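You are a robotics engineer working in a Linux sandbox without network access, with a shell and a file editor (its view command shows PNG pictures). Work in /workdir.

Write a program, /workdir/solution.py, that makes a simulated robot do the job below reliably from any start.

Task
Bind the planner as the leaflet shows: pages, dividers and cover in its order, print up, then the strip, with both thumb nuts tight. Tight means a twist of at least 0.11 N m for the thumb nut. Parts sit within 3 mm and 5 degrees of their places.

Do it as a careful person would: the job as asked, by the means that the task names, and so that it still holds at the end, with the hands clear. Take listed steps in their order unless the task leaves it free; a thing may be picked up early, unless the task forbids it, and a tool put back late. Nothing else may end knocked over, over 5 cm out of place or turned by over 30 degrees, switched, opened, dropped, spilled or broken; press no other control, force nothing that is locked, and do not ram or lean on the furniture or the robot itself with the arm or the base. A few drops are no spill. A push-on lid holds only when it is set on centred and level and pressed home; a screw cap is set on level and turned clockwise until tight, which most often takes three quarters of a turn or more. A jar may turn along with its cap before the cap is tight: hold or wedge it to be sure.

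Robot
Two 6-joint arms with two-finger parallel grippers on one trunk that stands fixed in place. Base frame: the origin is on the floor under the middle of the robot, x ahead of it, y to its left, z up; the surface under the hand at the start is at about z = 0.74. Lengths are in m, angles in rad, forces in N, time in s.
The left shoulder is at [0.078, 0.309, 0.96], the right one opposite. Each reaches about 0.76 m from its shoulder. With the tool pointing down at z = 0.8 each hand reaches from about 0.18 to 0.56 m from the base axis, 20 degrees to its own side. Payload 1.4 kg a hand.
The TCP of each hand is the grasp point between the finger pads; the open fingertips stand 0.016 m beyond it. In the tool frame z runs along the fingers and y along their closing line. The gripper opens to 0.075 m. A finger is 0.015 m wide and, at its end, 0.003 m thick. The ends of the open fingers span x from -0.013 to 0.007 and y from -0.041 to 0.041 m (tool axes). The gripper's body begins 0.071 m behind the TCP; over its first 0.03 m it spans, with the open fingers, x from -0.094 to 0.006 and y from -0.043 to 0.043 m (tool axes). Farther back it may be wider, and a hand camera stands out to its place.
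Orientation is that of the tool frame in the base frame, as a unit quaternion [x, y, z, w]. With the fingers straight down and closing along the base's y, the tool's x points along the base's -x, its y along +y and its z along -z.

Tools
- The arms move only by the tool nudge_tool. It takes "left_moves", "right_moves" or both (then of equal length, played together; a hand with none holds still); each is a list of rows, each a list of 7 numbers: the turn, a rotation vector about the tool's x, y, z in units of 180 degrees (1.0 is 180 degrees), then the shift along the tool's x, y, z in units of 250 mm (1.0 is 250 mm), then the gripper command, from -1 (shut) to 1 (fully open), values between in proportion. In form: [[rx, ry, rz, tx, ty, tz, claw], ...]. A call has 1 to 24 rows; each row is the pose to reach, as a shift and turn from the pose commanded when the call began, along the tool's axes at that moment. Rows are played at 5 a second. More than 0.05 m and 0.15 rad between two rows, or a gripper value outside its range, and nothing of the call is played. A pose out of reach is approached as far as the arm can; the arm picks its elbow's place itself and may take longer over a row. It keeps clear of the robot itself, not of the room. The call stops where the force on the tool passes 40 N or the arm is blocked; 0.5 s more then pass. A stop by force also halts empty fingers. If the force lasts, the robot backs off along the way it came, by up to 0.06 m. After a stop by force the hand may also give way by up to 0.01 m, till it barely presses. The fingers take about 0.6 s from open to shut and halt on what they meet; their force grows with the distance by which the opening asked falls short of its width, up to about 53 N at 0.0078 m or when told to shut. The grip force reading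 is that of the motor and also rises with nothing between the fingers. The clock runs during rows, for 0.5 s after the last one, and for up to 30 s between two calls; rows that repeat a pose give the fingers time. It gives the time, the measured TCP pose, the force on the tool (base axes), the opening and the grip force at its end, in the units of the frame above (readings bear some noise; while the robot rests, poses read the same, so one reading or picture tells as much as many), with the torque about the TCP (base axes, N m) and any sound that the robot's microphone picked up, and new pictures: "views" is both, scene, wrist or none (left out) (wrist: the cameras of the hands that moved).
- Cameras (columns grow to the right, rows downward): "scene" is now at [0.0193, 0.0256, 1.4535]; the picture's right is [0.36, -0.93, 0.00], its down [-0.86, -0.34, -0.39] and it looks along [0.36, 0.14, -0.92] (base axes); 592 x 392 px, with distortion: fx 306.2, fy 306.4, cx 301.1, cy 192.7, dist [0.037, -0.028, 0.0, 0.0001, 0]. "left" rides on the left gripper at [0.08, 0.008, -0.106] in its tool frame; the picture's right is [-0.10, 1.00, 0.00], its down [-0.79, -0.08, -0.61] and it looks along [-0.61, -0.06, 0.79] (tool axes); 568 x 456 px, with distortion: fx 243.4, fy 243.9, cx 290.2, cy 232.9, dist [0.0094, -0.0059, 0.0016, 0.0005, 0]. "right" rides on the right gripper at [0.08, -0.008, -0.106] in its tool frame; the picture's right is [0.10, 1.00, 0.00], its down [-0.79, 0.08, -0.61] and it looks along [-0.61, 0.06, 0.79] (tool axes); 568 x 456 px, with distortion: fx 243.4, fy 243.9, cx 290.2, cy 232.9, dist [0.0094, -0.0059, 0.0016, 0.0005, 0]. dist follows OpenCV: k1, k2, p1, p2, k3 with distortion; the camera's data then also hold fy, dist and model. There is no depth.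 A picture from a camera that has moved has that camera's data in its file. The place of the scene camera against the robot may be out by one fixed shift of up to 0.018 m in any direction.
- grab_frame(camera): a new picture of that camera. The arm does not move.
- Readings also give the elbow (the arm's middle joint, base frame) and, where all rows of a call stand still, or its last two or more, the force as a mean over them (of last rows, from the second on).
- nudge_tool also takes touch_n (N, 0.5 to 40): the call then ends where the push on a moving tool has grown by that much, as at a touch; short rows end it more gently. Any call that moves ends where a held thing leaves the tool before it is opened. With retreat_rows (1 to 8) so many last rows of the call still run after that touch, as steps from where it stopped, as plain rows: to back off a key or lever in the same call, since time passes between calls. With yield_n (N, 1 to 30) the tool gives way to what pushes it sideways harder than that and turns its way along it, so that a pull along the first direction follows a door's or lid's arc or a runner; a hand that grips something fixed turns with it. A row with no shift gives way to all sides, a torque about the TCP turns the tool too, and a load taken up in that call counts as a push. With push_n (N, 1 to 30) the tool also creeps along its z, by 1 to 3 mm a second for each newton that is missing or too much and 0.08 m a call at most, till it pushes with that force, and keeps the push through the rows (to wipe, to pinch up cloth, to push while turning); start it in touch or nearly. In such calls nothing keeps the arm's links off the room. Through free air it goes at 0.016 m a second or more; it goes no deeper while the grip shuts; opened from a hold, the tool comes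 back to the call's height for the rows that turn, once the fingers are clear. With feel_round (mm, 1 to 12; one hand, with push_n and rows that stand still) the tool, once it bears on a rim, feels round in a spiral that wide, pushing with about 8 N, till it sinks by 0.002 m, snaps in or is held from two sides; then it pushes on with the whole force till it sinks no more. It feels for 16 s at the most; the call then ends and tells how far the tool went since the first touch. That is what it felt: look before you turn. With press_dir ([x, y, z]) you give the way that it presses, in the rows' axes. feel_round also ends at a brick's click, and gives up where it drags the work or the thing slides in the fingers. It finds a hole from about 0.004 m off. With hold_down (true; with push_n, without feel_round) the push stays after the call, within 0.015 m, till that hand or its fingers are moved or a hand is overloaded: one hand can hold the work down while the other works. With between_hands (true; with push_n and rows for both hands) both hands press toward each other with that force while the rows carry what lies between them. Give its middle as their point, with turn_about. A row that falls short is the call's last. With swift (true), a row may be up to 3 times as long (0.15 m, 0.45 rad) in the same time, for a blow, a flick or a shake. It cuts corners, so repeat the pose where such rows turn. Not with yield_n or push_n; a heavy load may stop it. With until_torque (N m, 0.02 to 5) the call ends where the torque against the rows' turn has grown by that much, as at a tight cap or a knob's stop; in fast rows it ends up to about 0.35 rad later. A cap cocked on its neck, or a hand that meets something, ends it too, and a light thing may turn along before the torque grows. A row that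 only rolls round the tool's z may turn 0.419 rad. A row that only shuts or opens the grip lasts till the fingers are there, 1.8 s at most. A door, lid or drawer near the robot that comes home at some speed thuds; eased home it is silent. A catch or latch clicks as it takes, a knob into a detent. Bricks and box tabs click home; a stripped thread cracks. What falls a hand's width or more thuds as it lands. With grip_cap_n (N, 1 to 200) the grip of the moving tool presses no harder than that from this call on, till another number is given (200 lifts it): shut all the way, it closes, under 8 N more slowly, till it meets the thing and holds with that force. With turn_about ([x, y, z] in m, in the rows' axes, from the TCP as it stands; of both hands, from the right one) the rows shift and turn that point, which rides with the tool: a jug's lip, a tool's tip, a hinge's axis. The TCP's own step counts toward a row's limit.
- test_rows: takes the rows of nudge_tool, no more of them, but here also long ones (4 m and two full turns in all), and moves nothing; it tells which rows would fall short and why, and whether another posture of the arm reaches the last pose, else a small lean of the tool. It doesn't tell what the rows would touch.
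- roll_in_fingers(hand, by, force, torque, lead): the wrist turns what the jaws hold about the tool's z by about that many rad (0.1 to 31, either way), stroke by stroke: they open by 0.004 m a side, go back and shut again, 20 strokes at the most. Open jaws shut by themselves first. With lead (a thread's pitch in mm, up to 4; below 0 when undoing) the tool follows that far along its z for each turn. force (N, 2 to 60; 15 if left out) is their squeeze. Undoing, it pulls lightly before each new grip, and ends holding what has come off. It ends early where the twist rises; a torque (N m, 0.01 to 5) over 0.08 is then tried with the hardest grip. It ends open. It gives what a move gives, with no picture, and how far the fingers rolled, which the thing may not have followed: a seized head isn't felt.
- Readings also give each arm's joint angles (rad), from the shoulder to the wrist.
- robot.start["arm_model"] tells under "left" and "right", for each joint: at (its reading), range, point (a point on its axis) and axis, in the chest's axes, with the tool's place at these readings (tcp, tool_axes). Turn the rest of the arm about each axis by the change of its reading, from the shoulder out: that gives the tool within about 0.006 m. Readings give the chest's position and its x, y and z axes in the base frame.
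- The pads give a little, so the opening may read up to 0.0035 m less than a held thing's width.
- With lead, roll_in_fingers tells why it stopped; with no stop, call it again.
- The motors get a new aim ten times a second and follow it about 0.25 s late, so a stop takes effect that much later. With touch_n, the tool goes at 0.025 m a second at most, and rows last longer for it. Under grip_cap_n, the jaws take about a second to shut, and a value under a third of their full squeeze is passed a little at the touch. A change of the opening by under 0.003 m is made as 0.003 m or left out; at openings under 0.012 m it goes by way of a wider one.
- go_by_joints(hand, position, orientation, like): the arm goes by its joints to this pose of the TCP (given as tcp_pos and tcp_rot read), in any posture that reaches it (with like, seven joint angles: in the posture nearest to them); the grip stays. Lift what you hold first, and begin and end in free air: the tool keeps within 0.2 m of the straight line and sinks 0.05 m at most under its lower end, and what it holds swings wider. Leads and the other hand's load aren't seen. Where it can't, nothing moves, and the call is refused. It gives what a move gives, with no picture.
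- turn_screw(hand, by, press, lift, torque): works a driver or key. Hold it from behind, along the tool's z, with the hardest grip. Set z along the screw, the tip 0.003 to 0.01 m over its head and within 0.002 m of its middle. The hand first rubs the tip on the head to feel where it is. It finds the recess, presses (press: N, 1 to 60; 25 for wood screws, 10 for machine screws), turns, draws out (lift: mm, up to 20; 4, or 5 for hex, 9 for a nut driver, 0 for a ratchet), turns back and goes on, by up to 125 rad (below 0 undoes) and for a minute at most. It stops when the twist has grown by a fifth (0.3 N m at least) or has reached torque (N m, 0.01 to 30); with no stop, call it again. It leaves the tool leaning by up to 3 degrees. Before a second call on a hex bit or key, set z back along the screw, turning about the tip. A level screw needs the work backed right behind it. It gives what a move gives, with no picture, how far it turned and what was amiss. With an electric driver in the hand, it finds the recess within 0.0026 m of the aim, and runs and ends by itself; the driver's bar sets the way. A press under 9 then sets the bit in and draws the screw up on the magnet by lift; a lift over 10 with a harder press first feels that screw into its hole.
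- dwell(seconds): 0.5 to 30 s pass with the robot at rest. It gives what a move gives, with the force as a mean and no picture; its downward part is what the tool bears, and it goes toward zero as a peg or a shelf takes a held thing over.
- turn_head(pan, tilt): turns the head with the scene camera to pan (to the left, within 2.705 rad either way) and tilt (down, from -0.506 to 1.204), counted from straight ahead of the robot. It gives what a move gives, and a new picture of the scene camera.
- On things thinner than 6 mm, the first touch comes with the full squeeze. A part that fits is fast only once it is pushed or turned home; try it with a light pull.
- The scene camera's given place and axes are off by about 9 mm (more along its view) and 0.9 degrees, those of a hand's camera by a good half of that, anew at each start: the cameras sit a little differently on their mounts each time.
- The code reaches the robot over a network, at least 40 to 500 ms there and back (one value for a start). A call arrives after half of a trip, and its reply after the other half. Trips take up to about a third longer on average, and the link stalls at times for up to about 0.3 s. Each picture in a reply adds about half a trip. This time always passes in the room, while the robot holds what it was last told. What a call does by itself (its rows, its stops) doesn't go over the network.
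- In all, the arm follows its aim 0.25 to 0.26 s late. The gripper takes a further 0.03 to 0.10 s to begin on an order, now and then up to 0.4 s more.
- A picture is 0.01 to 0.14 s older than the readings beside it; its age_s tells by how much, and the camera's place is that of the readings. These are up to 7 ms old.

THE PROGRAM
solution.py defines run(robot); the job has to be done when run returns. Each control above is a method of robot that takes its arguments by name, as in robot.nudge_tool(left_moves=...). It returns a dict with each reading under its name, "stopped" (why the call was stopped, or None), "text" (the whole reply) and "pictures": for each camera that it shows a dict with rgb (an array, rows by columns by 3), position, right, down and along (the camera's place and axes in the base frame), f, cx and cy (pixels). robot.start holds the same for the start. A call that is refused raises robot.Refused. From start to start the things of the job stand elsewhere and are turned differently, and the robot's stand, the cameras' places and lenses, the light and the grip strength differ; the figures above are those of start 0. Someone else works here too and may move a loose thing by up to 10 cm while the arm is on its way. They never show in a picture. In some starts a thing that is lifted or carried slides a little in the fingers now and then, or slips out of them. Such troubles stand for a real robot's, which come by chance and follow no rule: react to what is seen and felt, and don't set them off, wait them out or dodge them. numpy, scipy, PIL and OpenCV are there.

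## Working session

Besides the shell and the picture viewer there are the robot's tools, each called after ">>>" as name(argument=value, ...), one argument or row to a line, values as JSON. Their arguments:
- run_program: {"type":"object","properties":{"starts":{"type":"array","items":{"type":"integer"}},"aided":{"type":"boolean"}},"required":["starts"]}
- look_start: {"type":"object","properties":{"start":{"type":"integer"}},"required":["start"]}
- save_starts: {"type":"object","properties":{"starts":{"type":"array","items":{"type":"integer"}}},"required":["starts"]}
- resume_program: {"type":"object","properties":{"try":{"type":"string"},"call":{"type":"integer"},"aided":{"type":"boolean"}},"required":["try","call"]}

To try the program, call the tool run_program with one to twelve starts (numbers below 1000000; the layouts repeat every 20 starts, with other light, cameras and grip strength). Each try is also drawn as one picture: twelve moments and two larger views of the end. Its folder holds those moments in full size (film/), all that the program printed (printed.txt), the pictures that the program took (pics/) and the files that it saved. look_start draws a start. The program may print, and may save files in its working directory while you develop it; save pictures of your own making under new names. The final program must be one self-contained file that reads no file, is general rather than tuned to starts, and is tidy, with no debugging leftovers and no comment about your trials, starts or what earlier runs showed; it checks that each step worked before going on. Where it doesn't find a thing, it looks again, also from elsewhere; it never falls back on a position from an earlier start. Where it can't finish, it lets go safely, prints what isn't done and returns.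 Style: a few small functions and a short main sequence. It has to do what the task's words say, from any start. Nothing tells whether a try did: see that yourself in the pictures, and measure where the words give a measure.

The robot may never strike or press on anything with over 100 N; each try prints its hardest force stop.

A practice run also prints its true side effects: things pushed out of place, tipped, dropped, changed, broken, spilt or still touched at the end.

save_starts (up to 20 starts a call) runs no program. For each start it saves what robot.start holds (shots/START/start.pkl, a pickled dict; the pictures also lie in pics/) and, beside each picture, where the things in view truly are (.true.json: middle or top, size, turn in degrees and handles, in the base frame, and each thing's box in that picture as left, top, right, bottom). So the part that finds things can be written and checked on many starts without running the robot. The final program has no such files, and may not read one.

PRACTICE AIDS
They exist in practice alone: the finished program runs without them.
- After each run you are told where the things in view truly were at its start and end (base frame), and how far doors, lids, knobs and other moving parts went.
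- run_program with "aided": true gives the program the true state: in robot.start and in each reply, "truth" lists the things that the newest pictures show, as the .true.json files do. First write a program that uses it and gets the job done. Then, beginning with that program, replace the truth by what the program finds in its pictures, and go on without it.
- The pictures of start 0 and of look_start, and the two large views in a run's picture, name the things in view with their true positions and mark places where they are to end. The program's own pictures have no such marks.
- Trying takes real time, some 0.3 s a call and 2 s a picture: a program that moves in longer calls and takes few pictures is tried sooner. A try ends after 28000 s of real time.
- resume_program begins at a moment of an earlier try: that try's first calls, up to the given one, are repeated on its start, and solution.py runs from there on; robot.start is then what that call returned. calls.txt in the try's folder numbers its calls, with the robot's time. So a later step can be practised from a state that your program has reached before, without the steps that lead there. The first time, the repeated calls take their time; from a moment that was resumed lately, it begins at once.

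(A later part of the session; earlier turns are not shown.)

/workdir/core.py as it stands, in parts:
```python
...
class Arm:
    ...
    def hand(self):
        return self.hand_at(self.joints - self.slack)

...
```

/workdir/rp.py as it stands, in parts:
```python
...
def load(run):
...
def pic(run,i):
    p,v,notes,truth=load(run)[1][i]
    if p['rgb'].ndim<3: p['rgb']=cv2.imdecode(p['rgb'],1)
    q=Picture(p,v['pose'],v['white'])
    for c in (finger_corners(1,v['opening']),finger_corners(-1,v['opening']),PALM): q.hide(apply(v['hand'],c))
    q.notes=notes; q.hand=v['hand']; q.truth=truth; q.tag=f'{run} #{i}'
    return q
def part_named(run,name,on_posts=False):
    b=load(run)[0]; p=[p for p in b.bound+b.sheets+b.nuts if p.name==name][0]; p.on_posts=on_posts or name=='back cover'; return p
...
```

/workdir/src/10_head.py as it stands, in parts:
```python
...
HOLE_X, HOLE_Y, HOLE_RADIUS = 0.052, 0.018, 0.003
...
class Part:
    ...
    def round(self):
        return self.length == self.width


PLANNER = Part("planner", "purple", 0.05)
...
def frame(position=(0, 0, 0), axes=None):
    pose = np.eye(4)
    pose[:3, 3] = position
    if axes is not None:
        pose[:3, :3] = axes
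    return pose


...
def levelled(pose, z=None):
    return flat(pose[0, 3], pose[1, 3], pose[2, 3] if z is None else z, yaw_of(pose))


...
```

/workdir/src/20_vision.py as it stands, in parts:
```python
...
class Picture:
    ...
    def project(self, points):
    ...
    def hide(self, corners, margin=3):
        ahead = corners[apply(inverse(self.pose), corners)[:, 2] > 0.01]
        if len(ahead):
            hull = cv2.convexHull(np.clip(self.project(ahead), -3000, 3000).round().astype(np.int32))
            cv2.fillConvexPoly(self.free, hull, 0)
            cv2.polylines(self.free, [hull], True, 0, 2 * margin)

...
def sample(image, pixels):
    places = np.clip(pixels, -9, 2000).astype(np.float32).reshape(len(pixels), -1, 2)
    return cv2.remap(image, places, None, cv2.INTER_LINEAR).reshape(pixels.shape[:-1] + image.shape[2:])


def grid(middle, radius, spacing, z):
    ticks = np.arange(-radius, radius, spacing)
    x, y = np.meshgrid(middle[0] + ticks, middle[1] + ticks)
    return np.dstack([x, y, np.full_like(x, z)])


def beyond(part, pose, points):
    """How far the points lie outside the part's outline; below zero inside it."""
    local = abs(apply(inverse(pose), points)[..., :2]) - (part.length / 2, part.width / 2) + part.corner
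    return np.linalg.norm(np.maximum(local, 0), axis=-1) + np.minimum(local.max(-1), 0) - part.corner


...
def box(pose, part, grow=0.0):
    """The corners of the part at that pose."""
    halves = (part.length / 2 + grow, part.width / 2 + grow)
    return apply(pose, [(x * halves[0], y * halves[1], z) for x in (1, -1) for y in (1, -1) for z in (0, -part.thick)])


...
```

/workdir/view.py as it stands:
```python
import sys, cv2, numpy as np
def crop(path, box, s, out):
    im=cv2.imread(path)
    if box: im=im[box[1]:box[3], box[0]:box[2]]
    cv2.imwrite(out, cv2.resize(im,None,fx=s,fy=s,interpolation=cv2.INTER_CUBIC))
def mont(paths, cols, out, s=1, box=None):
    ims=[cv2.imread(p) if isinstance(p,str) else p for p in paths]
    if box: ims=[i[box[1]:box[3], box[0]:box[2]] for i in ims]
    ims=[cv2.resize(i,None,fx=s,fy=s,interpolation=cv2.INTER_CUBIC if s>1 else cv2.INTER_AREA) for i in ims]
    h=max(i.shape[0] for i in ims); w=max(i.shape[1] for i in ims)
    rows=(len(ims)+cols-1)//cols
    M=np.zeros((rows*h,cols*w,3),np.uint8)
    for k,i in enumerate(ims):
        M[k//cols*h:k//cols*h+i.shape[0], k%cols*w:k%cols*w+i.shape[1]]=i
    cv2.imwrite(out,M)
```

```bash
cd /workdir; cat src/50_plan.py src/60_handle.py
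```

```text
# ---------------------------------------------------------------- planning

def grasps(part, threading):
    """Ways to hold the part, as (awkwardness, hand's pose in the part's frame with the fingertips at its top face)."""
    if part.round:
        return [(0.1 * abs(pitch), flat(0, 0, 0.006 * np.sin(abs(pitch)), yaw) @ pointing(0, pitch))
                for yaw in np.radians(range(0, 360, 15)) for pitch in ([0] if threading else [0, -0.15, 0.2, 0.4, 0.55])]
    ways = list(itertools.product((0.022, 0.0, -0.022), (0.26, 0.14, 0.4, 0.0), [0]))
    if not threading:
        leans = [s * lean for lean in (0.05, 0.09, 0.12, 0.15, 0.21, 0.27) if lean * part.width < 0.009 for s in (1, -1)]
        ways += itertools.product([0.025], (0.14, 0.26, 0.4, 0.52, 0.65), [0] + leans)
    return [(0.15 * abs(pitch - 0.26) + abs(nearer - 0.022) + 0.3 * abs(lean) + (80 * lean * part.width) ** 2,
             flat(0, 0, 0, flip) @ frame((-nearer, 0, 0.006 * np.sin(pitch))) @ pointing(0, pitch, lean))
            for nearer, pitch, lean in ways for flip in (0, np.pi)]


def grasp_depth(bench, part):
    """How far below the part's top face the fingertips go, unless the table stops them."""
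    if part.on_posts:
        return bench.level(part) - TABLE + 0.003
    return part.thick + (0.001 if 0.004 < part.thick < 0.01 else 0.004)


def obstacles(bench, part):
    return [other for other in bench.loose() if other is not part] + ([] if part.on_posts else [bench.planner()])


def crowding(bench, part, hand):
    """A demerit for open fingers that would come down on a tray's rim or on something beside a nut."""
    if not part.round:
        return 0
    tips = [(x, s * y, 0) for x in np.linspace(-0.014, 0.006, 5) for y in (0.015, 0.019, 0.023) for s in (1, -1)]
    points = apply(hand, tips)
    gaps = [abs(beyond(tray, tray.pose, points) + 0.003) - 0.003 for tray in bench.trays]
    gaps += [beyond(other, other.pose, points) for other in obstacles(bench, part)]
    return 30 * np.clip(0.008 - np.min(gaps, 0), 0, 0.012).mean()


def holds(bench, part, pose, threading):
    """The arms and grasps that can take the part from that pose, as (ease, awkwardness, arm, grasp)."""
    low = raised(pose, -grasp_depth(bench, part))
    options = [(arm.ease(low @ grasp), cost, arm, grasp) for cost, grasp in grasps(part, threading) for arm in bench.arms]
    options = [(ease, cost + crowding(bench, part, low @ grasp), arm, grasp)
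               for ease, cost, arm, grasp in options if ease > ENOUGH]
    return sorted(options, key=lambda option: option[1] - option[0])


def best_hold(part, options, goal):
    """Of the holds, the best (merit, arm, grasp) that also reaches the goal; without one, the arm is None."""
    best = (-np.inf, None, None)
    for ease, cost, arm, grasp in options:
        if ease - cost > best[0]:
            ease = min(ease, arm.ease(arm.placing(part, goal, grasp)))
            if ease > ENOUGH and ease - cost > best[0]:
                best = (ease - cost, arm, grasp)
    return best


def over_posts(bench, part, planner=None):
    """The part's pose with its holes on the posts and its underside at their tips."""
    top = bench.top()
    return (top.pose if planner is None else planner) @ frame(
        (part.post, top.hole_y - part.hole_y, POST_TOP - bench.level(top) + part.thick))


def clearance(bench, part, pose):
    """How far the part at that pose would be from the trays and from everything else."""
    points = apply(pose, rim(part)[0][::4])
    return min(beyond(other, other.pose, points).min() for other in bench.trays + obstacles(bench, part))


def table_spots(bench, part, yaws):
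    """Free poses for the part on the cloth between the trays, each with a demerit for being cramped."""
    middle = (bench.trays[0].pose[:3, 3] + bench.trays[1].pose[:3, 3]) / 2
    poses = [flat(middle[0] + x, middle[1] + y, part.pose[2, 3], yaw) for x in np.arange(-0.09, 0.1, 0.03)
             for y in np.arange(-0.12, 0.13, 0.03) for yaw in ([0] if part.round else yaws)]
    spots = [(clearance(bench, part, pose), pose) for pose in poses]
    return [(4 * max(0, 0.04 - free), pose) for free, pose in spots if free > 0.015]


def work_pose(bench):
    """Where the planner should lie so that the arms can bring as much as possible straight to its posts."""
    top = bench.top()
    options = {part: holds(bench, part, part.pose, True) for part in bench.loose() if not part.round}
    options = {part: ways for part, ways in options.items() if ways}

    def merit(demerit, pose):
        sheets = [max(best_hold(part, ways, over_posts(bench, part, pose))[0], -0.1) for part, ways in options.items()]
        posts = [max(arm.ease(frame(post) @ pointing(arm.polar(post)[0])) for arm in bench.arms)
                 for post in apply(levelled(pose, POST_TOP), holes(top))]
        return np.mean(sheets or 0) + 0.3 * min(sheets or [0]) + min(min(posts), 0.15) - demerit

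    here = (2 * max(0, 0.02 - clearance(bench, top, top.pose)) - 0.04, top.pose)
    return max([here] + table_spots(bench, top, np.radians(range(0, 360, 15))), key=lambda spot: merit(*spot))[1]


def stopover(bench, part, goal, threading):
    """A free pose on the way, to which one hold brings the part and from which another reaches the goal."""
    if part.round:
        spots = [(0.12, levelled(pose, TRAY + part.thick)) for pose in bench.vacant[:6]]
    else:
        spots = [(0, levelled(pose, RAILS + part.thick) @ flip) for pose in bench.vacant * (not part.on_posts)
                 for flip in (np.eye(4), HALF_TURN)]
    spots += [(0.1 + demerit, levelled(pose, part.pose[2, 3] if part.on_posts else TABLE + part.thick))
              for demerit, pose in table_spots(bench, part, np.radians(range(0, 360, 30)))]
    first, second = holds(bench, part, part.pose, False), holds(bench, part, goal, threading)
    best = (-np.inf, None)
    for demerit, pose in sorted(spots, key=lambda spot: spot[0]):
        if (merit := best_hold(part, first, pose)[0] - demerit) + AMPLE > best[0]:
            best = max(best, (merit + best_hold(part, second, pose)[0], pose), key=lambda spot: spot[0])
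    if best[1] is None:
        raise Missing(f"the {part.name} is out of reach")
    return best[1]


# ---------------------------------------------------------------- handling

def sight(picture, part, radius=0.0):
    """Measures the resting part afresh."""
    pose = part.pose
    if radius:
        _, found = find_shapes(picture, part, pose[:2, 3], radius, pose[2, 3])[0]
        pose = same_way_round(found, pose) @ inverse(levelled(pose)) @ pose
    pose, share = fit_part(picture, part, pose, spreads(0.01, 0.004, 0.01, 0.05), reaches=(12, 6, 3))
    note('sight', name=part.name, share=share, pose=pose, was=part.pose)
    if share < 0.55:
        raise Trouble(f"could not make out the {part.name}")
    part.pose = pose if tilt_of(pose) > 0.05 else flat(*pose[:3, 3], yaw_of(part.pose if part.round else pose))


def holds_load(arm):
    return arm.load is not None and abs(arm.opening - arm.load.width) < 0.0045


def check_hold(arm):
    if not holds_load(arm):
        raise Trouble(f"lost hold of the {arm.load.name}")


def reach_around(bench, arm, part, grasp):
    """Lowers the open fingers on both sides of the part till they are deep enough or stand on the table."""
    depth, push = grasp_depth(bench, part), 0.0
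    for _ in range(5):
        arm.move(raised(part.pose @ grasp, -depth - push), step=0.008, learn=0)
        if part.round:
            part.pose = raised(part.pose, arm.hand[2, 3] - (part.pose @ grasp)[2, 3] + part.thick + 0.001)
        sight(arm.look(), part)
        miss = apply(inverse(part.pose), arm.hand[:3, 3]) - grasp[:3, 3]
        note('grasp', name=part.name, miss=miss, depth=depth)
        if abs(miss[:2]).max() > (0.003 if part.round else 0.004):
            arm.move(raised(part.pose @ grasp, 0.008))
            push = 0.0
        elif -miss[2] > depth - 0.002:
            return arm.relax() if -miss[2] > depth - 0.0005 else None
        elif push and -miss[2] > 0.7 * part.thick - 0.001:
            return None
        else:
            push += min(depth + miss[2], 0.004)
    raise Trouble(f"could not get the fingers round the {part.name}")


def pick_up(bench, arm, part, grasp):
    """Takes hold of the part, looking again at each stage of the way down."""
    bench.use(arm).claw = min(OPEN, part.width + (0.011 if part.round else 0.02))
    for height, radius in ((0.045, 0.03), (0.008, 0)):
        if arm.room(raised(part.pose @ grasp, height)) < 0 or not arm.travel(raised(part.pose @ grasp, height)):
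            raise Trouble(f"could not reach the {part.name}")
        sight(arm.look(), part, radius)
    reach_around(bench, arm, part, grasp)
    held = inverse(arm.hand) @ part.pose
    held[1, 3] = 0
    arm.grip(0.0, grip_cap_n=25 if part.round else 10)
    note('gripped', name=part.name, opening=arm.opening)
    arm.load, arm.grasp = part, inverse(held)
    check_hold(arm)


def holding(arm, pose):
    """The hand's pose that brings its load to that pose."""
    return arm.placing(arm.load, pose, arm.grasp)


def carry(arm, pose):
    reached = arm.travel(holding(arm, pose), step=0.025)
    check_hold(arm)
    if not reached:
        raise Trouble(f"was stopped while carrying the {arm.load.name}")


def measure_load(arm):
    """Measures how the part sits in the hand. Gives the picture, with the part masked."""
    part, picture = arm.load, arm.look()
    check_hold(arm)
    pose, share = fit_part(picture, part, arm.carried, spreads(0.004, 0.004, 0.08, 0.04), reaches=(16, 10, 6, 3))
    note('load', name=part.name, share=share, slip=numbers_of(inverse(arm.carried) @ pose))
    if share < 0.55:
        raise Trouble(f"could not make out the {part.name} in the hand")
    arm.grasp = inverse(pose) @ arm.hand
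    picture.hide(box(pose, part), 2)
    return picture


def rise(arm):
    arm.move(raised(arm.hand, max(0.01, CLEAR + 0.005 - arm.hand[2, 3])), step=0.012)


def let_go(arm):
    """Opens the hand a little and draws it straight up."""
    arm.grip(min(OPEN, arm.opening + 0.013))
    arm.load = None
    rise(arm)


def set_down(arm, pose):
    """Lays the held part down at that pose."""
    carry(arm, raised(pose, 0.012))
    arm.move(holding(arm, raised(pose, -0.003)), step=0.005, learn=0)
    arm.load.pose = pose
    let_go(arm)


def shift(bench, part, goal):
    """Moves the part to the goal with one hold."""
    _, arm, grasp = best_hold(part, holds(bench, part, part.pose, False), goal)
    if arm is None:
        raise Trouble(f"found no way to move the {part.name}")
    pick_up(bench, arm, part, grasp)
    set_down(arm, goal)
    locate(bench, part, arm)


def hold_for(bench, part, goal, threading):
    """The arm and grasp that take the part to the goal, after laying it down elsewhere first if need be."""
    for _ in range(3):
        _, arm, grasp = best_hold(part, holds(bench, part, part.pose, threading), goal)
        if arm is not None:
            return arm, grasp
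        shift(bench, part, stopover(bench, part, goal, threading))
    raise Trouble(f"found no way to reach the {part.name}")


def settle_planner(bench):
    """Moves the planner to where both arms can work on it, unless it lies well."""
    top = bench.top()
    locate(bench, top)
    goal = work_pose(bench)
    note('work', pose=goal, was=top.pose)
    if goal is not top.pose:
        hold_for(bench, top, goal, False)
        shift(bench, top, goal)


# ---------------------------------------------------------------- binding

def measure_planner(bench, arm, part, grasp):
    """Measures the planner with the empty hand, from where it is going to hold the part over the posts."""
    def hover(height):
        return arm.placing(part, raised(over_posts(bench, part), height - part.thick), grasp)

    bench.use(arm).claw = OPEN
    arm.travel(hover(0.04))
    try:
        sight(arm.look(), bench.top(), 0.03)
    except Trouble:
        locate(bench, bench.top())
        raise
    arm.home_in(hover(0.001))
    sight(arm.look(), bench.top())


def misses_posts(bench, arm, planner):
    """From one picture: how far each hole's lower mouth is from its post's tip, in the planner's axes."""
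    picture, top, part = measure_load(arm), bench.top(), arm.load
    pose, share = fit_part(picture, top, planner, spreads(0.0007, 0.0003, 0.001, 0.002), reaches=(4,))
    note('planner', share=share, moved=numbers_of(inverse(planner) @ pose))
    top.pose = levelled(pose) if share > 0.5 else planner
    misses = apply(inverse(over_posts(bench, part)) @ arm.carried, holes(part)) - holes(part)
    note('misses', misses=misses)
    return misses


def line_up(bench, arm, planner):
    """Brings the held part's holes just over the posts."""
    carry(arm, raised(over_posts(bench, arm.load, planner), 0.018))
    misses_posts(bench, arm, planner)
    for tries in range(7):
        arm.home_in(holding(arm, raised(over_posts(bench, arm.load), 0.002)))
        if np.linalg.norm(misses_posts(bench, arm, planner)[:, :2], axis=1).max() < 0.0007 + 0.0002 * tries:
            return


def thread(bench, arm):
    """Slides the held sheet down the posts and lets go of it just over the others."""
    part, planner = arm.load, bench.top().pose
    for _ in range(3):
        line_up(bench, arm, planner)
        arm.move(raised(arm.hand, -0.009), step=0.005, learn=0)
        if misses_posts(bench, arm, planner)[:, 2].max() < -0.003:
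            break
        arm.move(raised(arm.hand, 0.018), step=0.008, hold=1)
    else:
        raise Trouble(f"could not get the {part.name} on the posts")
    seat = raised(over_posts(bench, part), bench.level(bench.top()) - POST_TOP)
    arm.move(holding(arm, raised(seat, max(-arm.grasp[2, 3] - part.thick + 0.001, 0.002))), step=0.006, learn=0)
    if misses_posts(bench, arm, planner)[:, 2].max() > -0.004:
        raise Trouble(f"could not slide the {part.name} down the posts")
    if part.pose[2, 3] - part.thick > RAILS - 0.006:
        bench.vacant.append(part.pose)
    part.pose = seat
    let_go(arm)


def check_seat(arm, part):
    """Sees that the sheet lies flat where it was let go."""
    for _ in range(3):
        pose, share = fit_part(arm.look(), part, part.pose, spreads(0.005, 0.004, 0.03, 0.05))
        miss = numbers_of(inverse(part.pose) @ pose)
        note('seat', name=part.name, share=share, miss=miss)
        if share > 0.55 and (abs(miss) < spreads(0.012, 0.004, 0.05, 0.15)).all():
            part.pose = levelled(pose)
            return
        arm.move(raised(arm.hand, 0.02))
    raise Trouble(f"could not seat the {part.name}")


def fetch(bench, part):
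    """Finds the part and takes it in a way that suits the posts. Gives the arm."""
    locate(bench, part)
    if part.round or beyond(PLANNER, bench.planner().pose, apply(part.pose, rim(part)[0])).min() < 0:
        shift(bench, part, stopover(bench, part, over_posts(bench, part), True))
    arm, grasp = hold_for(bench, part, over_posts(bench, part), True)
    measure_planner(bench, arm, part, grasp)
    pick_up(bench, arm, part, grasp)
    return arm


def bind(bench, part):
    """Puts one sheet on the posts."""
    arm = fetch(bench, part)
    thread(bench, arm)
    check_seat(arm, part)
    part.on_posts = True
    bench.bound.append(part)
```

```bash
cd /workdir; cat src/70_nuts.py src/80_main.py; cat devwrap.py; cat build.py; cat e12.py; cat tr.py
```

```text
# ---------------------------------------------------------------- nuts

SINK, PITCH, GRIP_DEPTH = 0.0027, 0.0008, 0.011
FREE_RUN = 2 * np.pi * (POST_TOP - SINK - TABLE - 0.040) / PITCH
RUN_DOWN, NIP_UP = dict(push_n=14, until_torque=0.1), dict(push_n=26, until_torque=0.24)


def carried_at(arm, z):
    """The pose of the held nut, moved along the camera's line of sight to that height."""
    ray = (arm.carried - arm.hand @ arm.eye)[:3, 3]
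    return frame(ray * (z - arm.carried[2, 3]) / ray[2]) @ arm.carried


def set_on(bench, arm):
    """Sets the held nut over its post's tip. Where it lands beside it, the touch tells how it sits in the hand."""
    nut, planner = arm.load, bench.top().pose
    for _ in range(5):
        line_up(bench, arm, planner)
        arm.move(raised(arm.hand, -0.009), step=0.004, learn=0)
        misses_posts(bench, arm, planner)
        tip = over_posts(bench, nut)
        note('seton', miss=(carried_at(arm, tip[2, 3] - SINK) - tip)[:3, 3])
        if apart(carried_at(arm, tip[2, 3] - SINK), tip) < 0.0016:
            nut.pose, nut.on_posts, nut.turned, arm.load = raised(tip, -SINK), True, 0.0, None
            return
        arm.grasp = inverse(carried_at(arm, tip[2, 3])) @ arm.hand
        arm.move(raised(arm.hand, 0.015), step=0.008, hold=1)
    raise Trouble("could not set the thumb nut on its post")


def stroke_for(bench, arm, nut, firm):
    """The hand's poses along the longest clockwise stroke in reach; in a firm one the fingertips stay over the strip."""
    def fits(hand):
        return arm.ease(hand) > ENOUGH and (not firm or abs(np.sin(yaw_of(hand) - yaw_of(bench.top().pose))) > 0.5)

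    spot = nut.pose[:3, 3] - (0, 0, GRIP_DEPTH)
    hands = [frame(spot) @ pointing(arm.polar(spot)[0] + roll) for roll in np.arange(1.7, -1.71, -0.1)]
    return max((list(run) for fit, run in itertools.groupby(hands, fits) if fit), key=len, default=[])


def twist(arm, nut, angle, effort):
    """Turns the nut on, pressing the planner to the table so that it stays, and lets go. Tells whether it resisted."""
    arm.grip(0.0, grip_cap_n=55)
    if abs(arm.opening - nut.width) > 0.003:
        raise Trouble("missed the thumb nut")
    arm.play([arm.aim] * 5, push_n=effort["push_n"])
    start = arm.hand
    if arm.move(start @ flat(0, 0, 0, angle), hold=0, **effort):
        note('twisted', torque=arm.reply[arm.side + '_torque'][2], force=arm.reply[arm.side + '_finger_force'])
        arm.rest()
    resisted = "torque" in arm.stopped
    nut.turned += (yaw_of(start) - yaw_of(arm.hand) + 1) % (2 * np.pi) - 1
    note('twist', angle=angle, turned=nut.turned, sunk=1e3 * (start - arm.hand)[2, 3], stopped=arm.stopped)
    arm.grip(0.045)
    rise(arm)
    return resisted


def sight_nut(bench, arm, nut):
    """Measures the nut on its post, and with it the planner."""
    picture, strip = arm.look(), bench.top()
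    sight(picture, nut, 0.012)
    strip.pose = flat(*nut.pose[:2, 3], strip.pose[2, 3], yaw_of(strip.pose)) @ frame((-nut.post, 0, 0))
    picture.hide(box(nut.pose, nut))
    pose, share = fit_part(picture, strip, strip.pose, spreads(0.01, 0.001, 0.002, 0.2))
    note('strip', share=share, pose=pose)
    if share < 0.55:
        raise Trouble("could not make out the strip under the thumb nut")
    strip.pose = levelled(pose)


def stroke(bench, arm, nut, firm):
    """Takes the nut afresh and gives it one stroke. Tells whether it resisted."""
    arm.travel(raised(stroke_for(bench, arm, nut, firm)[0], 0.02))
    sight_nut(bench, arm, nut)
    hands = stroke_for(bench, arm, nut, firm)
    for _ in range(4):
        arm.home_in(frame(nut.pose[:3, 3] - (0, 0, GRIP_DEPTH), hands[0][:3, :3]))
        sight(arm.look(), nut)
        miss = apply(inverse(arm.hand), nut.pose[:3, 3]) + (0, 0, GRIP_DEPTH)
        note('around', miss=miss)
        if abs(miss).max() < 0.0022:
            break
    return twist(arm, nut, 0.1 * (len(hands) - 1), NIP_UP if firm else RUN_DOWN)


def fasten(bench, nut):
    """Puts one nut on and screws it down till it has twice stopped the hand's firm twist."""
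    arm = fetch(bench, nut)
    set_on(bench, arm)
    note('state', bench=bench)
    twist(arm, nut, 1.2, RUN_DOWN)
    while nut.turned < FREE_RUN - 3 and not stroke(bench, arm, nut, False):
        pass
    note('state', bench=bench)
    stops = 0
    while stops < 2 and nut.turned < FREE_RUN + 16:
        stops = (stops + 1) * stroke(bench, arm, nut, True)


# ---------------------------------------------------------------- the job

def recover(bench):
    """After a mishap: lays back what is still held and lifts the open hands."""
    for arm in bench.arms:
        if holds_load(arm):
            rise(arm)
            try:
                set_down(arm, arm.load.pose)
            except Trouble as trouble:
                print(trouble)
        if arm.load is not None:
            arm.load.pose = levelled(arm.carried, arm.load.pose[2, 3])
        if arm.load is not None or arm.hand[2, 3] < CLEAR:
            let_go(arm)
        arm.claw = OPEN


def insist(bench, step, *parts):
    """Does the step, and starts it afresh if something goes wrong."""
    for _ in range(6):
        try:
            return step(bench, *parts)
        except Trouble as trouble:
            print(trouble)
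            note('trouble', name=str(trouble))
            recover(bench)
    raise Missing("a step failed again and again")


def run(robot):
    bench = Bench(robot)
    take_stock(bench)
    insist(bench, settle_planner)
    for part in bench.sheets:
        note('state', bench=bench)
        insist(bench, bind, part)
    for nut in bench.nuts:
        note('state', bench=bench)
        insist(bench, fasten, nut)
    note('state', bench=bench)
    for arm in bench.arms:
        arm.park()
import sys as _sys, pickle as _pickle, traceback as _tb, time as _time
np.set_printoptions(precision=4, suppress=True, linewidth=170)
LOG = []
def _strip(r):
    r = dict(r)
    if r.get('pictures'):
        r['pictures'] = {c: dict(p, rgb=cv2.imencode('.png', p['rgb'])[1]) for c, p in r['pictures'].items()}
    return r
def _state(b):
    return dict(arms=[dict({k: v for k, v in vars(a).items() if k not in ('robot', 'chain', 'reply', 'load')}, held=None if a.load is None else (b.bound[:1] + b.sheets + b.nuts).index(a.load)) for a in b.arms],
                parts=[vars(p) for p in b.bound[:1] + b.sheets + b.nuts], trays=[vars(t) for t in b.trays], vacant=b.vacant)
def note(tag, **kw):
    if 'bench' in kw: kw['bench'] = _state(kw['bench'])
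    LOG.append(dict(call='note', tag=tag, kw=_pickle.loads(_pickle.dumps(kw)), r={}))
def restore(robot, st):
    st0 = dict(robot.start); pics = {}
    for side in ('left', 'right'):
        r = robot.grab_frame(camera=side); pics[side] = r['pictures'][side]
    st0['pictures'] = pics
    if 'arm_model' not in st0: print('no arm_model', list(st0))
    robot.start = st0
    b = Bench(robot)
    for a, d in zip(b.arms, st['arms']):
        for k in ('offsets', 'base', 'white', 'eye', 'trim'): setattr(a, k, d.get(k, getattr(a, k)))
        a.claw = min(OPEN, a.opening)
        if d.get('held') is not None: a.load, a.grasp, a.claw = (b.bound[:1] + b.sheets + b.nuts)[d['held']], d['grasp'], 0.0
    for p, d in zip(b.bound[:1] + b.sheets + b.nuts, st['parts']): vars(p).update(d)
    b.bound += [p for p in b.sheets if p.on_posts]
    b.trays = [Part(**t) for t in st['trays']]; b.vacant = st['vacant']
    return b
class _Proxy:
    def __init__(s, robot):
        s._r = robot; s.start = robot.start; s.Refused = robot.Refused; s.truth = {}
        s._see(robot.start)
    def _see(s, r):
        for t in r.get('truth') or []:
            s.truth[t['name']] = t
    def __getattr__(s, name):
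        f = getattr(s._r, name)
        def call(**kw):
            try:
                r = f(**kw)
            except s.Refused as e:
                LOG.append(dict(call=name, kw=kw, r={}, refused=str(e))); raise
            s._see(r)
            LOG.append(dict(call=name, kw=kw, r=_strip(r)))
            return r
        return call
def logged(main):
    def run(robot):
        t0 = _time.process_time()
        try:
            main(_Proxy(robot))
        except Exception:
            _e = _sys.exc_info(); print(" > ".join(f"{f.name}:{f.lineno}" for f in _tb.extract_tb(_e[2])[1:]), repr(_e[1]))
        print('calls', sum(e['call'] != 'note' for e in LOG), 'cpu %.0f' % (_time.process_time() - t0))
        if type(robot).__name__ != 'Replay':
            _pickle.dump((_strip(robot.start), LOG), open('log.pkl', 'wb'))
    return run
def true_pose(t):
    return flat(t['centre'][0], t['centre'][1], t['foot_top_z'][1], np.radians(t['yaw']))
_look = Arm.look
def _noted_look(self):
    p = _look(self)
    LOG[-1]['view'] = dict(pose=p.pose, white=self.white, hand=self.hand, opening=self.opening, side=self.side)
    return p
Arm.look = _noted_look
def tell(robot, tag, arm=None):
    r = robot.grab_frame(camera=arm.side if arm else 'scene')
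    print(tag, ' | '.join('%s %s %s yaw %d tilt %d' % (t['name'][-5:], t['centre'][:2], t['foot_top_z'], t['yaw'], t['tilt']) for t in r['truth']
                     if ('nut' in t['name'] and t['centre'][2] > 0.77) or 'strip' in t['name']),
          *([np.round(arm.reply[arm.side + '_wrist_force'], 1), np.round(arm.reply[arm.side + '_torque'], 2), 'z %.1f' % (arm.hand[2, 3] * 1e3), 'j6 %.2f' % arm.joints[5]] if arm else []))
def say(tag, r):
    print(tag, r['stopped'], '|', ' '.join(l for l in r['text'].split('\n') if not l.startswith(('left_', 'right_', 'chest', 'head')))[:420])
import glob,sys,re
src=''.join(open(f).read() for f in sorted(glob.glob('/workdir/src/*.py')))
open('/workdir/core.py','w').write(src+'\n\ndef note(tag, **kw): pass\n')
if len(sys.argv)>1:
    if sys.argv[1]=='final': open('/workdir/solution.py','w').write(re.sub(r'(?m)^ *note\(.*\n','',src))
    else: open('/workdir/solution.py','w').write(src+'\n\n'+open('/workdir/devwrap.py').read()+'\n\n'+''.join(open(f).read() for f in sys.argv[1:] if f!='dev')+'\n\nrun = logged(run)\n')
def run(robot):
    bench = restore(robot, STATE)
    for nut in bench.nuts: nut.corner = NUT_RADIUS
    for nut in bench.nuts:
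        note('state', bench=bench)
        if not nut.on_posts: insist(bench, fasten, nut)
    note('state', bench=bench)
    for arm in bench.arms: arm.park()
# trace of a run: python3 tr.py RUN [from_call [to_call]] [tags]
import sys,lg,numpy as np
from core import *
np.set_printoptions(precision=1, suppress=True, linewidth=200)
def P(p): return '(%.0f %.0f %.1f %.0fd)'%(p[0,3]*1e3,p[1,3]*1e3,(p[2,3]-.74)*1e3,np.degrees(yaw_of(p)))
def fmt(k,v):
    if k in('bench','eye','hand'): return ''
    if isinstance(v,np.ndarray): return f'{k}='+(P(v) if v.shape==(4,4) else ' '.join('%.1f'%x for x in v.ravel()*1e3))
    if isinstance(v,list): return f'{k}='+' '.join(P(x) if isinstance(x,np.ndarray) else '%.2f'%x[0] if isinstance(x,tuple) else str(x) for x in v[:4])
    if isinstance(v,(float,np.floating)): return f'{k}=%.3g'%v
    return f'{v}' if k in('name','side') else f'{k}={v}'
def trace(run,a=0,b=10**6,tags=None):
    st,log=lg.load(run,False); n=0; npic=0
    for e in log:
        if e['call']!='note':
            n+=1; r=e['r']; npic+=len(r.get('pictures') or {})
            if a<=n<=b and 'torque' not in (r.get('stopped') or '') and (r.get('stopped') or e.get('refused') or 'out of reach' in r.get('text','') or e['call'] not in('nudge_tool','grab_frame','go_by_joints')):
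                print(n,e['call'],'!!',r.get('stopped'),e.get('refused',''),r.get('text','')[:200].replace('\n',' '))
        elif a<=n<=b and (e['tag'] in tags if tags else e['tag'] not in('cal',)):
            extra=''
            if e['tag'] in('twist','seton'):
                i=next(k for k,f in enumerate(log) if f is e)
                T=next((f['r']['truth'] for f in (log[i:] if e['tag']=='twist' else log[i::-1]) if f['r'].get('pictures') and f['r'].get('truth')),[])
                S=[t for t in T if t['name']=='binding strip']
                extra=' || '+' '.join('%s z%.0f rel %.0f'%(t['centre'][:2],t['foot_top_z'][0]*1e3,(t['yaw']-S[0]['yaw'])%360) for t in T if 'nut' in t['name'] and t['centre'][2]>.77 and S)+(' strip %.0f'%S[0]['yaw'] if S else '')
            print(f'{n}#{npic-1}',e['tag'],' '.join(fmt(k,v) for k,v in e['kw'].items())+extra)
if __name__=='__main__':
    nums=[int(x) for x in sys.argv[2:] if x.isdigit()]; tags=[x for x in sys.argv[2:] if not x.isdigit()]
    trace(sys.argv[1],*nums,tags=tags)
```

```bash
cd /workdir; python3 build.py; python3 tr.py 032_start17 270 312; cat rp.py; cat nv.py; cat pv.py
```

```text
272#56 sight thumb nut share=0.945 pose=(301 22 15.5 -0d) was=(309 19 15.5 -0d)
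274#57 sight thumb nut share=0.96 pose=(301 22 15.6 0d) was=(301 22 15.5 -0d)
276#58 sight thumb nut share=1 pose=(299 22 17.1 0d) was=(301 22 17.1 -0d)
276#58 grasp thumb nut miss=1.0 -1.5 -14.5 depth=0.0175
278#59 sight thumb nut share=1 pose=(299 22 17.1 0d) was=(299 22 17.1 -0d)
278#59 grasp thumb nut miss=1.0 -1.5 -14.5 depth=0.0175
279#59 gripped thumb nut opening=0.019
282#60 load thumb nut share=1 slip=0.2 0.1 0.0 0.0 -0.0 0.0
282#60 planner share=0.843 moved=-0.4 0.6 0.0 0.0 0.0 0.4
282#60 misses misses=0.5 0.1 16.8
285#61 load thumb nut share=1 slip=-0.0 0.0 0.0 0.0 -0.0 0.0
285#61 planner share=0.745 moved=0.0 0.4 -0.0 -0.0 0.0 0.3
285#61 misses misses=1.2 0.1 -0.6
288#62 load thumb nut share=1 slip=-0.0 -0.0 0.0 0.0 -0.0 0.0
288#62 planner share=0.88 moved=0.4 0.4 -0.0 0.0 0.0 0.2
288#62 misses misses=1.2 0.5 0.7
291#63 load thumb nut share=1 slip=-0.0 0.0 0.0 0.0 -0.0 0.0
291#63 planner share=0.84 moved=0.2 0.3 -0.0 0.0 0.0 0.3
291#63 misses misses=2.2 0.4 -1.4
294#64 load thumb nut share=1 slip=-0.0 0.0 0.0 0.0 -0.0 0.0
294#64 planner share=0.882 moved=0.1 0.3 -0.0 -0.0 0.0 0.4
294#64 misses misses=2.2 0.7 0.1
297#65 load thumb nut share=1 slip=-0.0 0.0 0.0 0.0 -0.0 0.0
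297#65 planner share=0.902 moved=0.3 0.2 -0.0 0.0 0.0 0.3
297#65 misses misses=0.3 -0.4 -1.2
299#66 load thumb nut share=1 slip=-0.1 -0.0 0.0 0.0 -0.0 -0.0
299#66 planner share=0.686 moved=0.0 0.5 -0.0 0.0 0.0 -0.2
299#66 misses misses=0.2 -0.1 -6.6
299#66 seton miss=-1.1 -2.9 -2.7 || [0.288, 0.214] z780 rel 239 [0.237, 0.124] z785 rel 281 strip 61
302#67 load thumb nut share=0.491 slip=-0.4 0.6 -0.0 -0.0 0.0 0.0
302#67 trouble could not make out the thumb nut in the hand
310#68 inspect thumb nut left hint=(299 22 17.1 -0d) found=
# rebuild Pictures of a run: pic(run, idx) ; overlay(picture, part, pose)
from core import *; import core, lg
from view import mont
np.set_printoptions(precision=3, suppress=True, linewidth=180)
_c={}
class R:
    Refused=ValueError
    def go_by_joints(s,**k): raise ValueError
def load(run):
    if run not in _c:
        st,log=lg.load(run,False); rb=R(); rb.start=st
        if 'left' not in (st.get('pictures') or {}) or 'right' not in st['pictures']: st['pictures']={c:p for e in log[:2] for c,p in e['r']['pictures'].items()}
        b=Bench(rb); A={a.side:a for a in b.arms}; P=[]
        states=[e for e in log if e.get('tag')=='state']
        if states:
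            for a,d in zip(b.arms,states[0]['kw']['bench']['arms']):
                for k in ('offsets','base','white','eye'): setattr(a,k,d[k])
        for i,e in enumerate(log):
            if e['call']=='note': continue
            for a in b.arms:
                if a.side+'_tcp_pos' in e['r']: a.read(e['r'])
            for c,p in (e['r'].get('pictures') or {}).items():
                a=A.get(c)
                v=e.get('view') or (a and dict(pose=a.hand@a.eye,white=a.white,hand=a.hand,opening=a.opening,side=c))
                notes=[]
                for f in log[i+1:]:
                    if f['call']!='note': break
                    notes.append(f)
                P.append((p,v,notes,e['r'].get('truth')))
        _c[run]=(b,P,log)
    return _c[run]
def pic(run,i):
    p,v,notes,truth=load(run)[1][i]
    if p['rgb'].ndim<3: p['rgb']=cv2.imdecode(p['rgb'],1)
    q=Picture(p,v['pose'],v['white'])
    for c in (finger_corners(1,v['opening']),finger_corners(-1,v['opening']),PALM): q.hide(apply(v['hand'],c))
    q.notes=notes; q.hand=v['hand']; q.truth=truth; q.tag=f'{run} #{i}'
    return q
def part_named(run,name,on_posts=False):
    b=load(run)[0]; p=[p for p in b.bound+b.sheets+b.nuts if p.name==name][0]; p.on_posts=on_posts or name=='back cover'; return p
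def overlay(q,items,s=1,image=None,box=None):
    im=np.uint8(np.clip(q.rgb[...,::-1] if image is None else np.dstack([image*255]*3),0,255))
    im=cv2.resize(im,None,fx=s,fy=s,interpolation=cv2.INTER_CUBIC)
    for (part,pose),col in zip(items,[(0,0,255),(255,255,0),(0,255,0),(255,0,255)]):
        pts=np.vstack([rim(part)[0]]+([] if part.round else [hole_rims(part)[0]]))
        for u in q.project(apply(pose,pts)): cv2.circle(im,tuple(np.int32(((u+.5)*s-.5)*16)),int(8*s**.5),col,-1,cv2.LINE_AA,4)
    if box: im=im[int(box[1]*s):int(box[3]*s),int(box[0]*s):int(box[2]*s)].copy()
    cv2.putText(im,q.tag,(5,16),0,.5,(0,0,255),1)
    return im
def replay_sight(run,i,k=0):
    q=pic(run,i); n=[f for f in q.notes if f['tag']=='sight'][k]['kw']; p=part_named(run,n['name'])
    return [overlay(q,[(p,n['was']),(p,n['pose'])]),overlay(q,[],image=q.likeness(p.tint))]
if __name__=='__main__':
    import sys
    ims=[]
    for a in sys.argv[1:]:
        run,idx=a.split(':')
        for i in idx.split(','): ims+=replay_sight(run,int(i))
    mont(ims,4,'v/b.png',.75)
# zoomed nut views: python3 nv.py RUN:i,j ...
from rp import *
import sys
ims=[]
for a in sys.argv[1:]:
  run,idx=a.split(':')
  for i in idx.split(','):
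    q=pic(run,int(i))
    n=[f for f in q.notes if f['tag']=='sight' and f['kw']['name']=='thumb nut']
    p=part_named(run,'thumb nut')
    if n:
        k=n[0]['kw']; u=q.project(k['pose'][:3,3]); u=np.clip(u,60,390)
        ims.append(cv2.resize(overlay(q,[(p,k['pose'])],4,box=(u[0]-55,u[1]-45,u[0]+55,u[1]+55)),(440,400)))
    else: ims.append(cv2.resize(overlay(q,[]),(440,400)))
mont(ims,4,'v/b.png',1)
# python3 pv.py RUN:idx RUN:idx ... -> v/b.png
import sys,lg
from view import mont
ims=[]; cache={}
for a in sys.argv[1:]:
    run,idx=a.split(':')
    if run not in cache: cache[run]=lg.pics(lg.load(run,False)[1])
    for i in idx.split(','): t,c,p=cache[run][int(i)]; ims.append(lg.lab(f'{run} #{i} {c}',p))
mont(ims,4 if len(ims)>6 else 3,'v/b.png',.75 if len(ims)>6 else 1)
```

```bash
cd /workdir; rm -f v/b.png; python3 pv.py 032_start17:60,64,65,66,67,68
```

```text
(no output)
```

View /workdir/v/b.png

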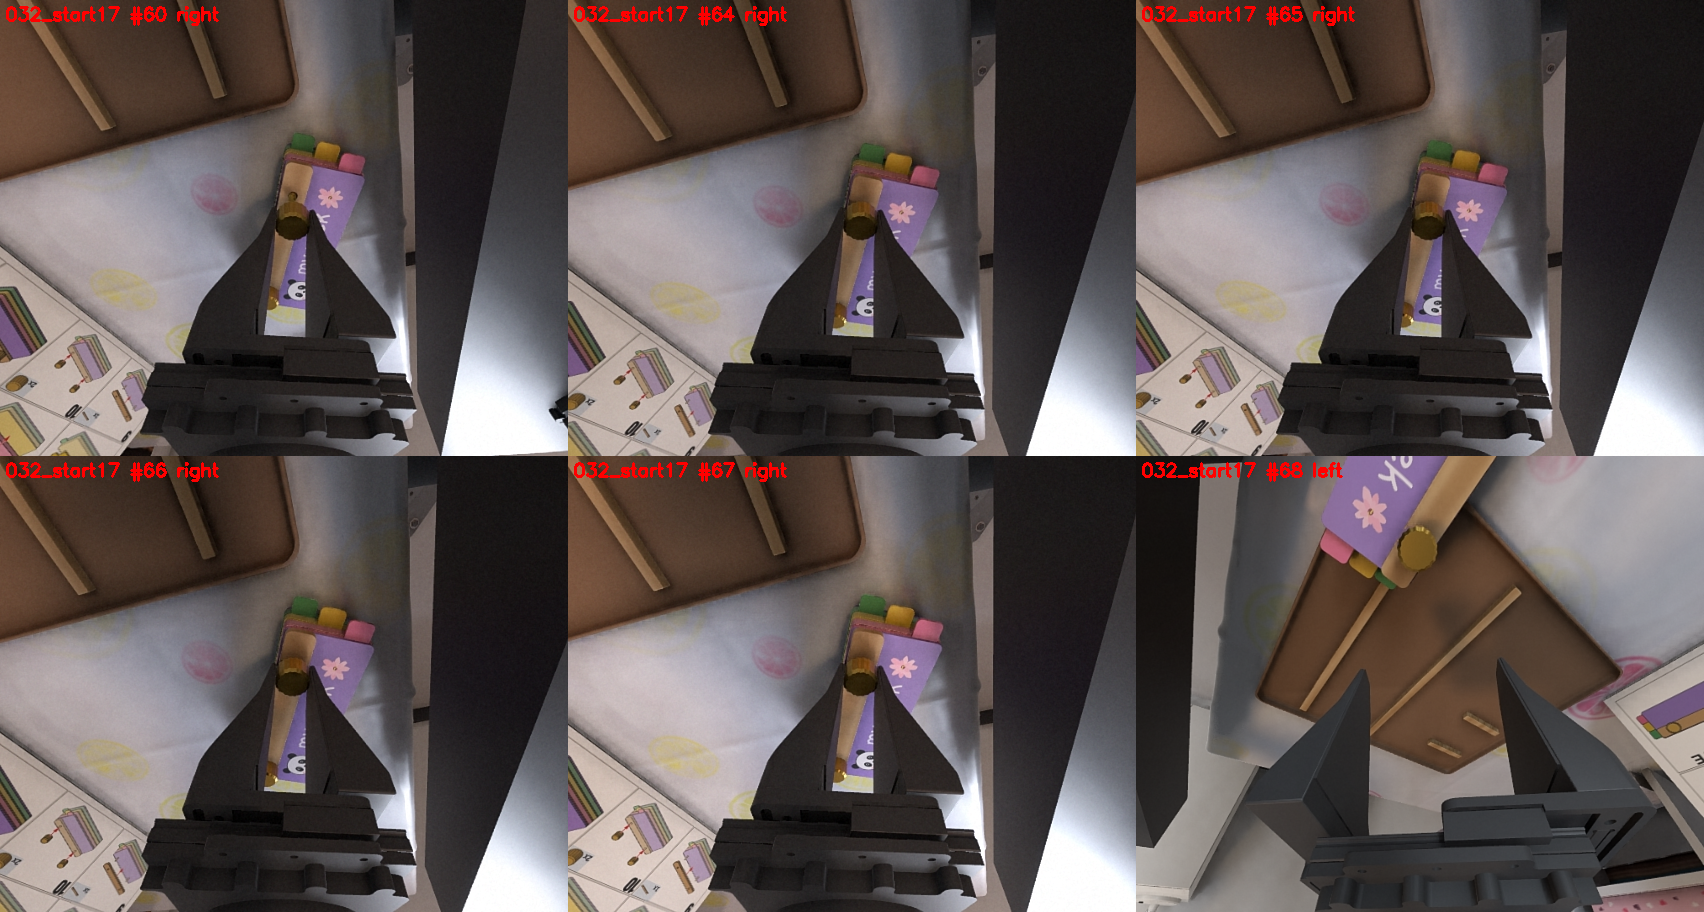

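```bash
cd /workdir; python3 tr.py 032_start17 0 235 seton twist twisted misses | cut -c1-170; ls runs/032_start17; cat runs/032_start17/*.txt | grep -v '^[0-9]' | tail -20 | cut -c1-400
```

```text
40#14 misses misses=-1.2 -2.7 16.6
43#15 misses misses=0.1 1.4 2.3
46#16 misses misses=0.6 0.2 2.8
48#17 misses misses=1.1 0.1 -2.5
48#17 seton miss=-0.0 -1.1 -2.7 || [0.287, 0.239] z787 rel 101 strip 74
51#17 twisted torque=0.04 force=53.9
52#17 twist angle=1.2 turned=1.19 sunk=2.64 stopped= || [0.29, 0.24] z785 rel 34 strip 74
64#19 twisted torque=0.04 force=53.7
65#19 twist angle=3.4 turned=4.58 sunk=0.655 stopped= || [0.291, 0.239] z784 rel 199 strip 73
77#21 twisted torque=0.07 force=54.1
78#21 twist angle=3.4 turned=7.98 sunk=0.881 stopped= || [0.292, 0.238] z784 rel 7 strip 73
90#23 twisted torque=0.06 force=53.8
91#23 twist angle=3.4 turned=11.4 sunk=0.798 stopped= || [0.292, 0.237] z783 rel 172 strip 73
103#25 twisted torque=0.05 force=54.5
104#25 twist angle=3.4 turned=14.8 sunk=0.753 stopped= || [0.293, 0.236] z783 rel 339 strip 73
116#27 twisted torque=0.04 force=53.7
117#27 twist angle=3.4 turned=18.2 sunk=0.735 stopped= || [0.294, 0.235] z783 rel 145 strip 72
129#29 twisted torque=0.02 force=53.7
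130#29 twist angle=3.4 turned=21.5 sunk=0.802 stopped= || [0.295, 0.234] z782 rel 311 strip 72
142#31 twisted torque=0.02 force=53.8
143#31 twist angle=3.4 turned=24.9 sunk=1.21 stopped= || [0.297, 0.233] z782 rel 119 strip 71
155#33 twisted torque=0.05 force=54.1
156#33 twist angle=3.4 turned=28.3 sunk=1.24 stopped= || [0.298, 0.232] z781 rel 282 strip 71
168#35 twisted torque=0.04 force=54.2
169#35 twist angle=3.4 turned=31.7 sunk=0.945 stopped= || [0.3, 0.231] z781 rel 90 strip 70
181#37 twisted torque=0.02 force=54.5
182#37 twist angle=3.4 turned=35.1 sunk=0.789 stopped= || [0.303, 0.229] z780 rel 256 strip 68
193#39 twisted torque=0.1 force=53.9
194#39 twist angle=2 turned=37.1 sunk=3.56 stopped= || [0.3, 0.228] z780 rel 138 strip 69
205#41 twisted torque=0.09 force=54
206#41 twist angle=2 turned=39.1 sunk=4.46 stopped= || [0.296, 0.227] z780 rel 23 strip 69
217#43 twisted torque=0.15 force=54.1
218#43 twist angle=2 turned=41 sunk=3.23 stopped= || [0.293, 0.225] z780 rel 278 strip 69
230#45 twist angle=1.9 turned=41.9 sunk=1.85 stopped=stopped in row 12 (left hand): the torque grew by the amount asked; the commanded pose is now the measured one || [0.
calls.txt
film
film.png
log.pkl
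pics
printed.txt
solution.py
could not make out the thumb nut in the hand
run:1472 > insist:1366 > fasten:1332 > fetch:1226 > locate:862 Missing('the thumb nut was not found')
calls 388 cpu 79
```

```bash
cd /workdir; cat > t27.py <<'E'
from rp import *
run='032_start17'
strip=part_named(run,'strip',True)
def last_strip(i):
    for j in range(i,0,-1):
        for n in load(run)[1][j][2][::-1]:
            if n['tag']=='sight' and n['kw']['name']=='strip': return n['kw']['pose']
for i,j in ((66,67),(66,65),(61,60),(65,60),(63,62)):
    a,b=pic(run,i),pic(run,j); sp=last_strip(i)
    pl=sp@frame((0,-HOLE_Y,0))
    pts=grid(a.hand[:2,3],0.04,0.001,sp[2,3]); pts=pts[beyond(PLANNER,pl,pts)<0.002]
    pts=pts[np.linalg.norm(pts[:,:2]-a.hand[:2,3],axis=1)>0.0]
    nut=part_named(run,'thumb nut')
    for q in (a,b): q.hide(box(levelled(q.hand,q.hand[2,3]+0.0145),nut,0.001))
    here,there=a.project(pts),b.project(pts)
    ok=(sample(a.free,here)>.99)&(sample(a.free,here+1.3*(there-here))>.99)
    d=[np.abs(sample(a.rgb,here)-sample(b.rgb,here+s*(there-here)))[ok].mean() for s in np.arange(0,1.31,.1)]
    print(i,j,'lift %.1f'%((b.hand-a.hand)[2,3]*1e3),ok.sum(),np.round(d,1))
E
python3 t27.py
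```

```text
66 67 lift 9.4 1214 [20.9 20.4 20.6 21.6 22.6 23.5 24.1 24.7 25.4 26.1 26.6 27.2 27.7 28.1]
66 65 lift 5.4 1304 [ 8.7  8.2  7.6  7.1  6.6  6.2  6.2  6.5  7.1  7.7  8.4  9.   9.7 10.3]
61 60 lift 17.4 1256 [18.5 17.9 16.9 16.  15.  14.4 13.5 12.2 10.7 11.7 13.7 15.3 16.7 18.2]
65 60 lift 18.1 1263 [19.  18.4 17.9 17.2 16.4 15.7 15.1 14.1 12.1 10.4 11.8 13.9 15.7 17.2]
63 62 lift 2.1 1297 [25.  24.9 24.8 24.7 24.5 24.3 24.1 23.8 23.5 23.2 22.9 22.6 22.2 22. ]
```

```bash
cd /workdir; python3 st.py 032_start17 | tail -8; cat st.py; python3 tr.py 032_start17 228 272 | cut -c1-200
```

```text
state at 4 9
state at 48 10
state at 184 10
state at 243 10
# python3 st.py RUN CALL -> e_state.py with STATE (last note('state') at or before CALL)
import sys,lg,pickle,base64
st,log=lg.load(sys.argv[1],False); n=0; S=None
for e in log:
    if e['call']!='note': n+=1
    elif e['tag']=='state':
        print('state at',n,sum(p['on_posts'] for p in e['kw']['bench']['parts']))
        if len(sys.argv)>2 and n<=int(sys.argv[2]): S=e['kw']['bench']
if S: open('e_state.py','w').write('import base64\nSTATE=_pickle.loads(base64.b64decode(%r))\n'%base64.b64encode(pickle.dumps(S)))
230#45 twist angle=1.9 turned=41.9 sunk=1.85 stopped=stopped in row 12 (left hand): the torque grew by the amount asked; the commanded pose is now the measured one || [0.289, 0.216] z780 rel 240 strip
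234#46 sight thumb nut share=0.975 pose=(293 217 53.1 -180d) was=(296 226 53.0 -105d)
234#46 strip share=0.705 pose=(270 170 38.4 -116d)
237#47 sight thumb nut share=1 pose=(292 217 52.6 -105d) was=(293 217 53.1 -105d)
237#47 around miss=0.4 0.7 0.8
241#47 twist angle=2 turned=42.1 sunk=2.2 stopped=stopped in row 7 (left hand): the torque grew by the amount asked; the commanded pose is now the measured one || [0.288, 0.215] z780 rel 240 strip 61
243#47 state 
245#48 inspect thumb nut left hint=(473 6 15.5 0d) found=(482 2 15.5 -0d)
248#49 sight thumb nut share=1 pose=(483 4 15.5 -0d) was=(482 2 15.5 -0d)
250#50 sight thumb nut share=1 pose=(483 4 15.5 -0d) was=(483 4 15.5 -0d)
252#51 sight thumb nut share=1 pose=(482 3 14.5 -0d) was=(483 4 14.5 -0d)
252#51 grasp thumb nut miss=0.7 1.2 -14.5 depth=0.0175
254#52 sight thumb nut share=0.99 pose=(482 3 14.1 -0d) was=(482 3 14.1 -0d)
254#52 grasp thumb nut miss=0.7 1.1 -14.5 depth=0.0175
255#52 gripped thumb nut opening=0.019
262#53 inspect thumb nut left hint=(308 22 17.5 -3d) found=(309 19 15.5 -0d)
266#54 sight strip share=0.882 pose=(262 174 42.8 -119d) was=(270 170 38.4 -116d)
269#55 sight strip share=0.782 pose=(260 173 44.2 -119d) was=(262 174 42.8 -119d)
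272#56 sight thumb nut share=0.945 pose=(301 22 15.5 -0d) was=(309 19 15.5 -0d)
```

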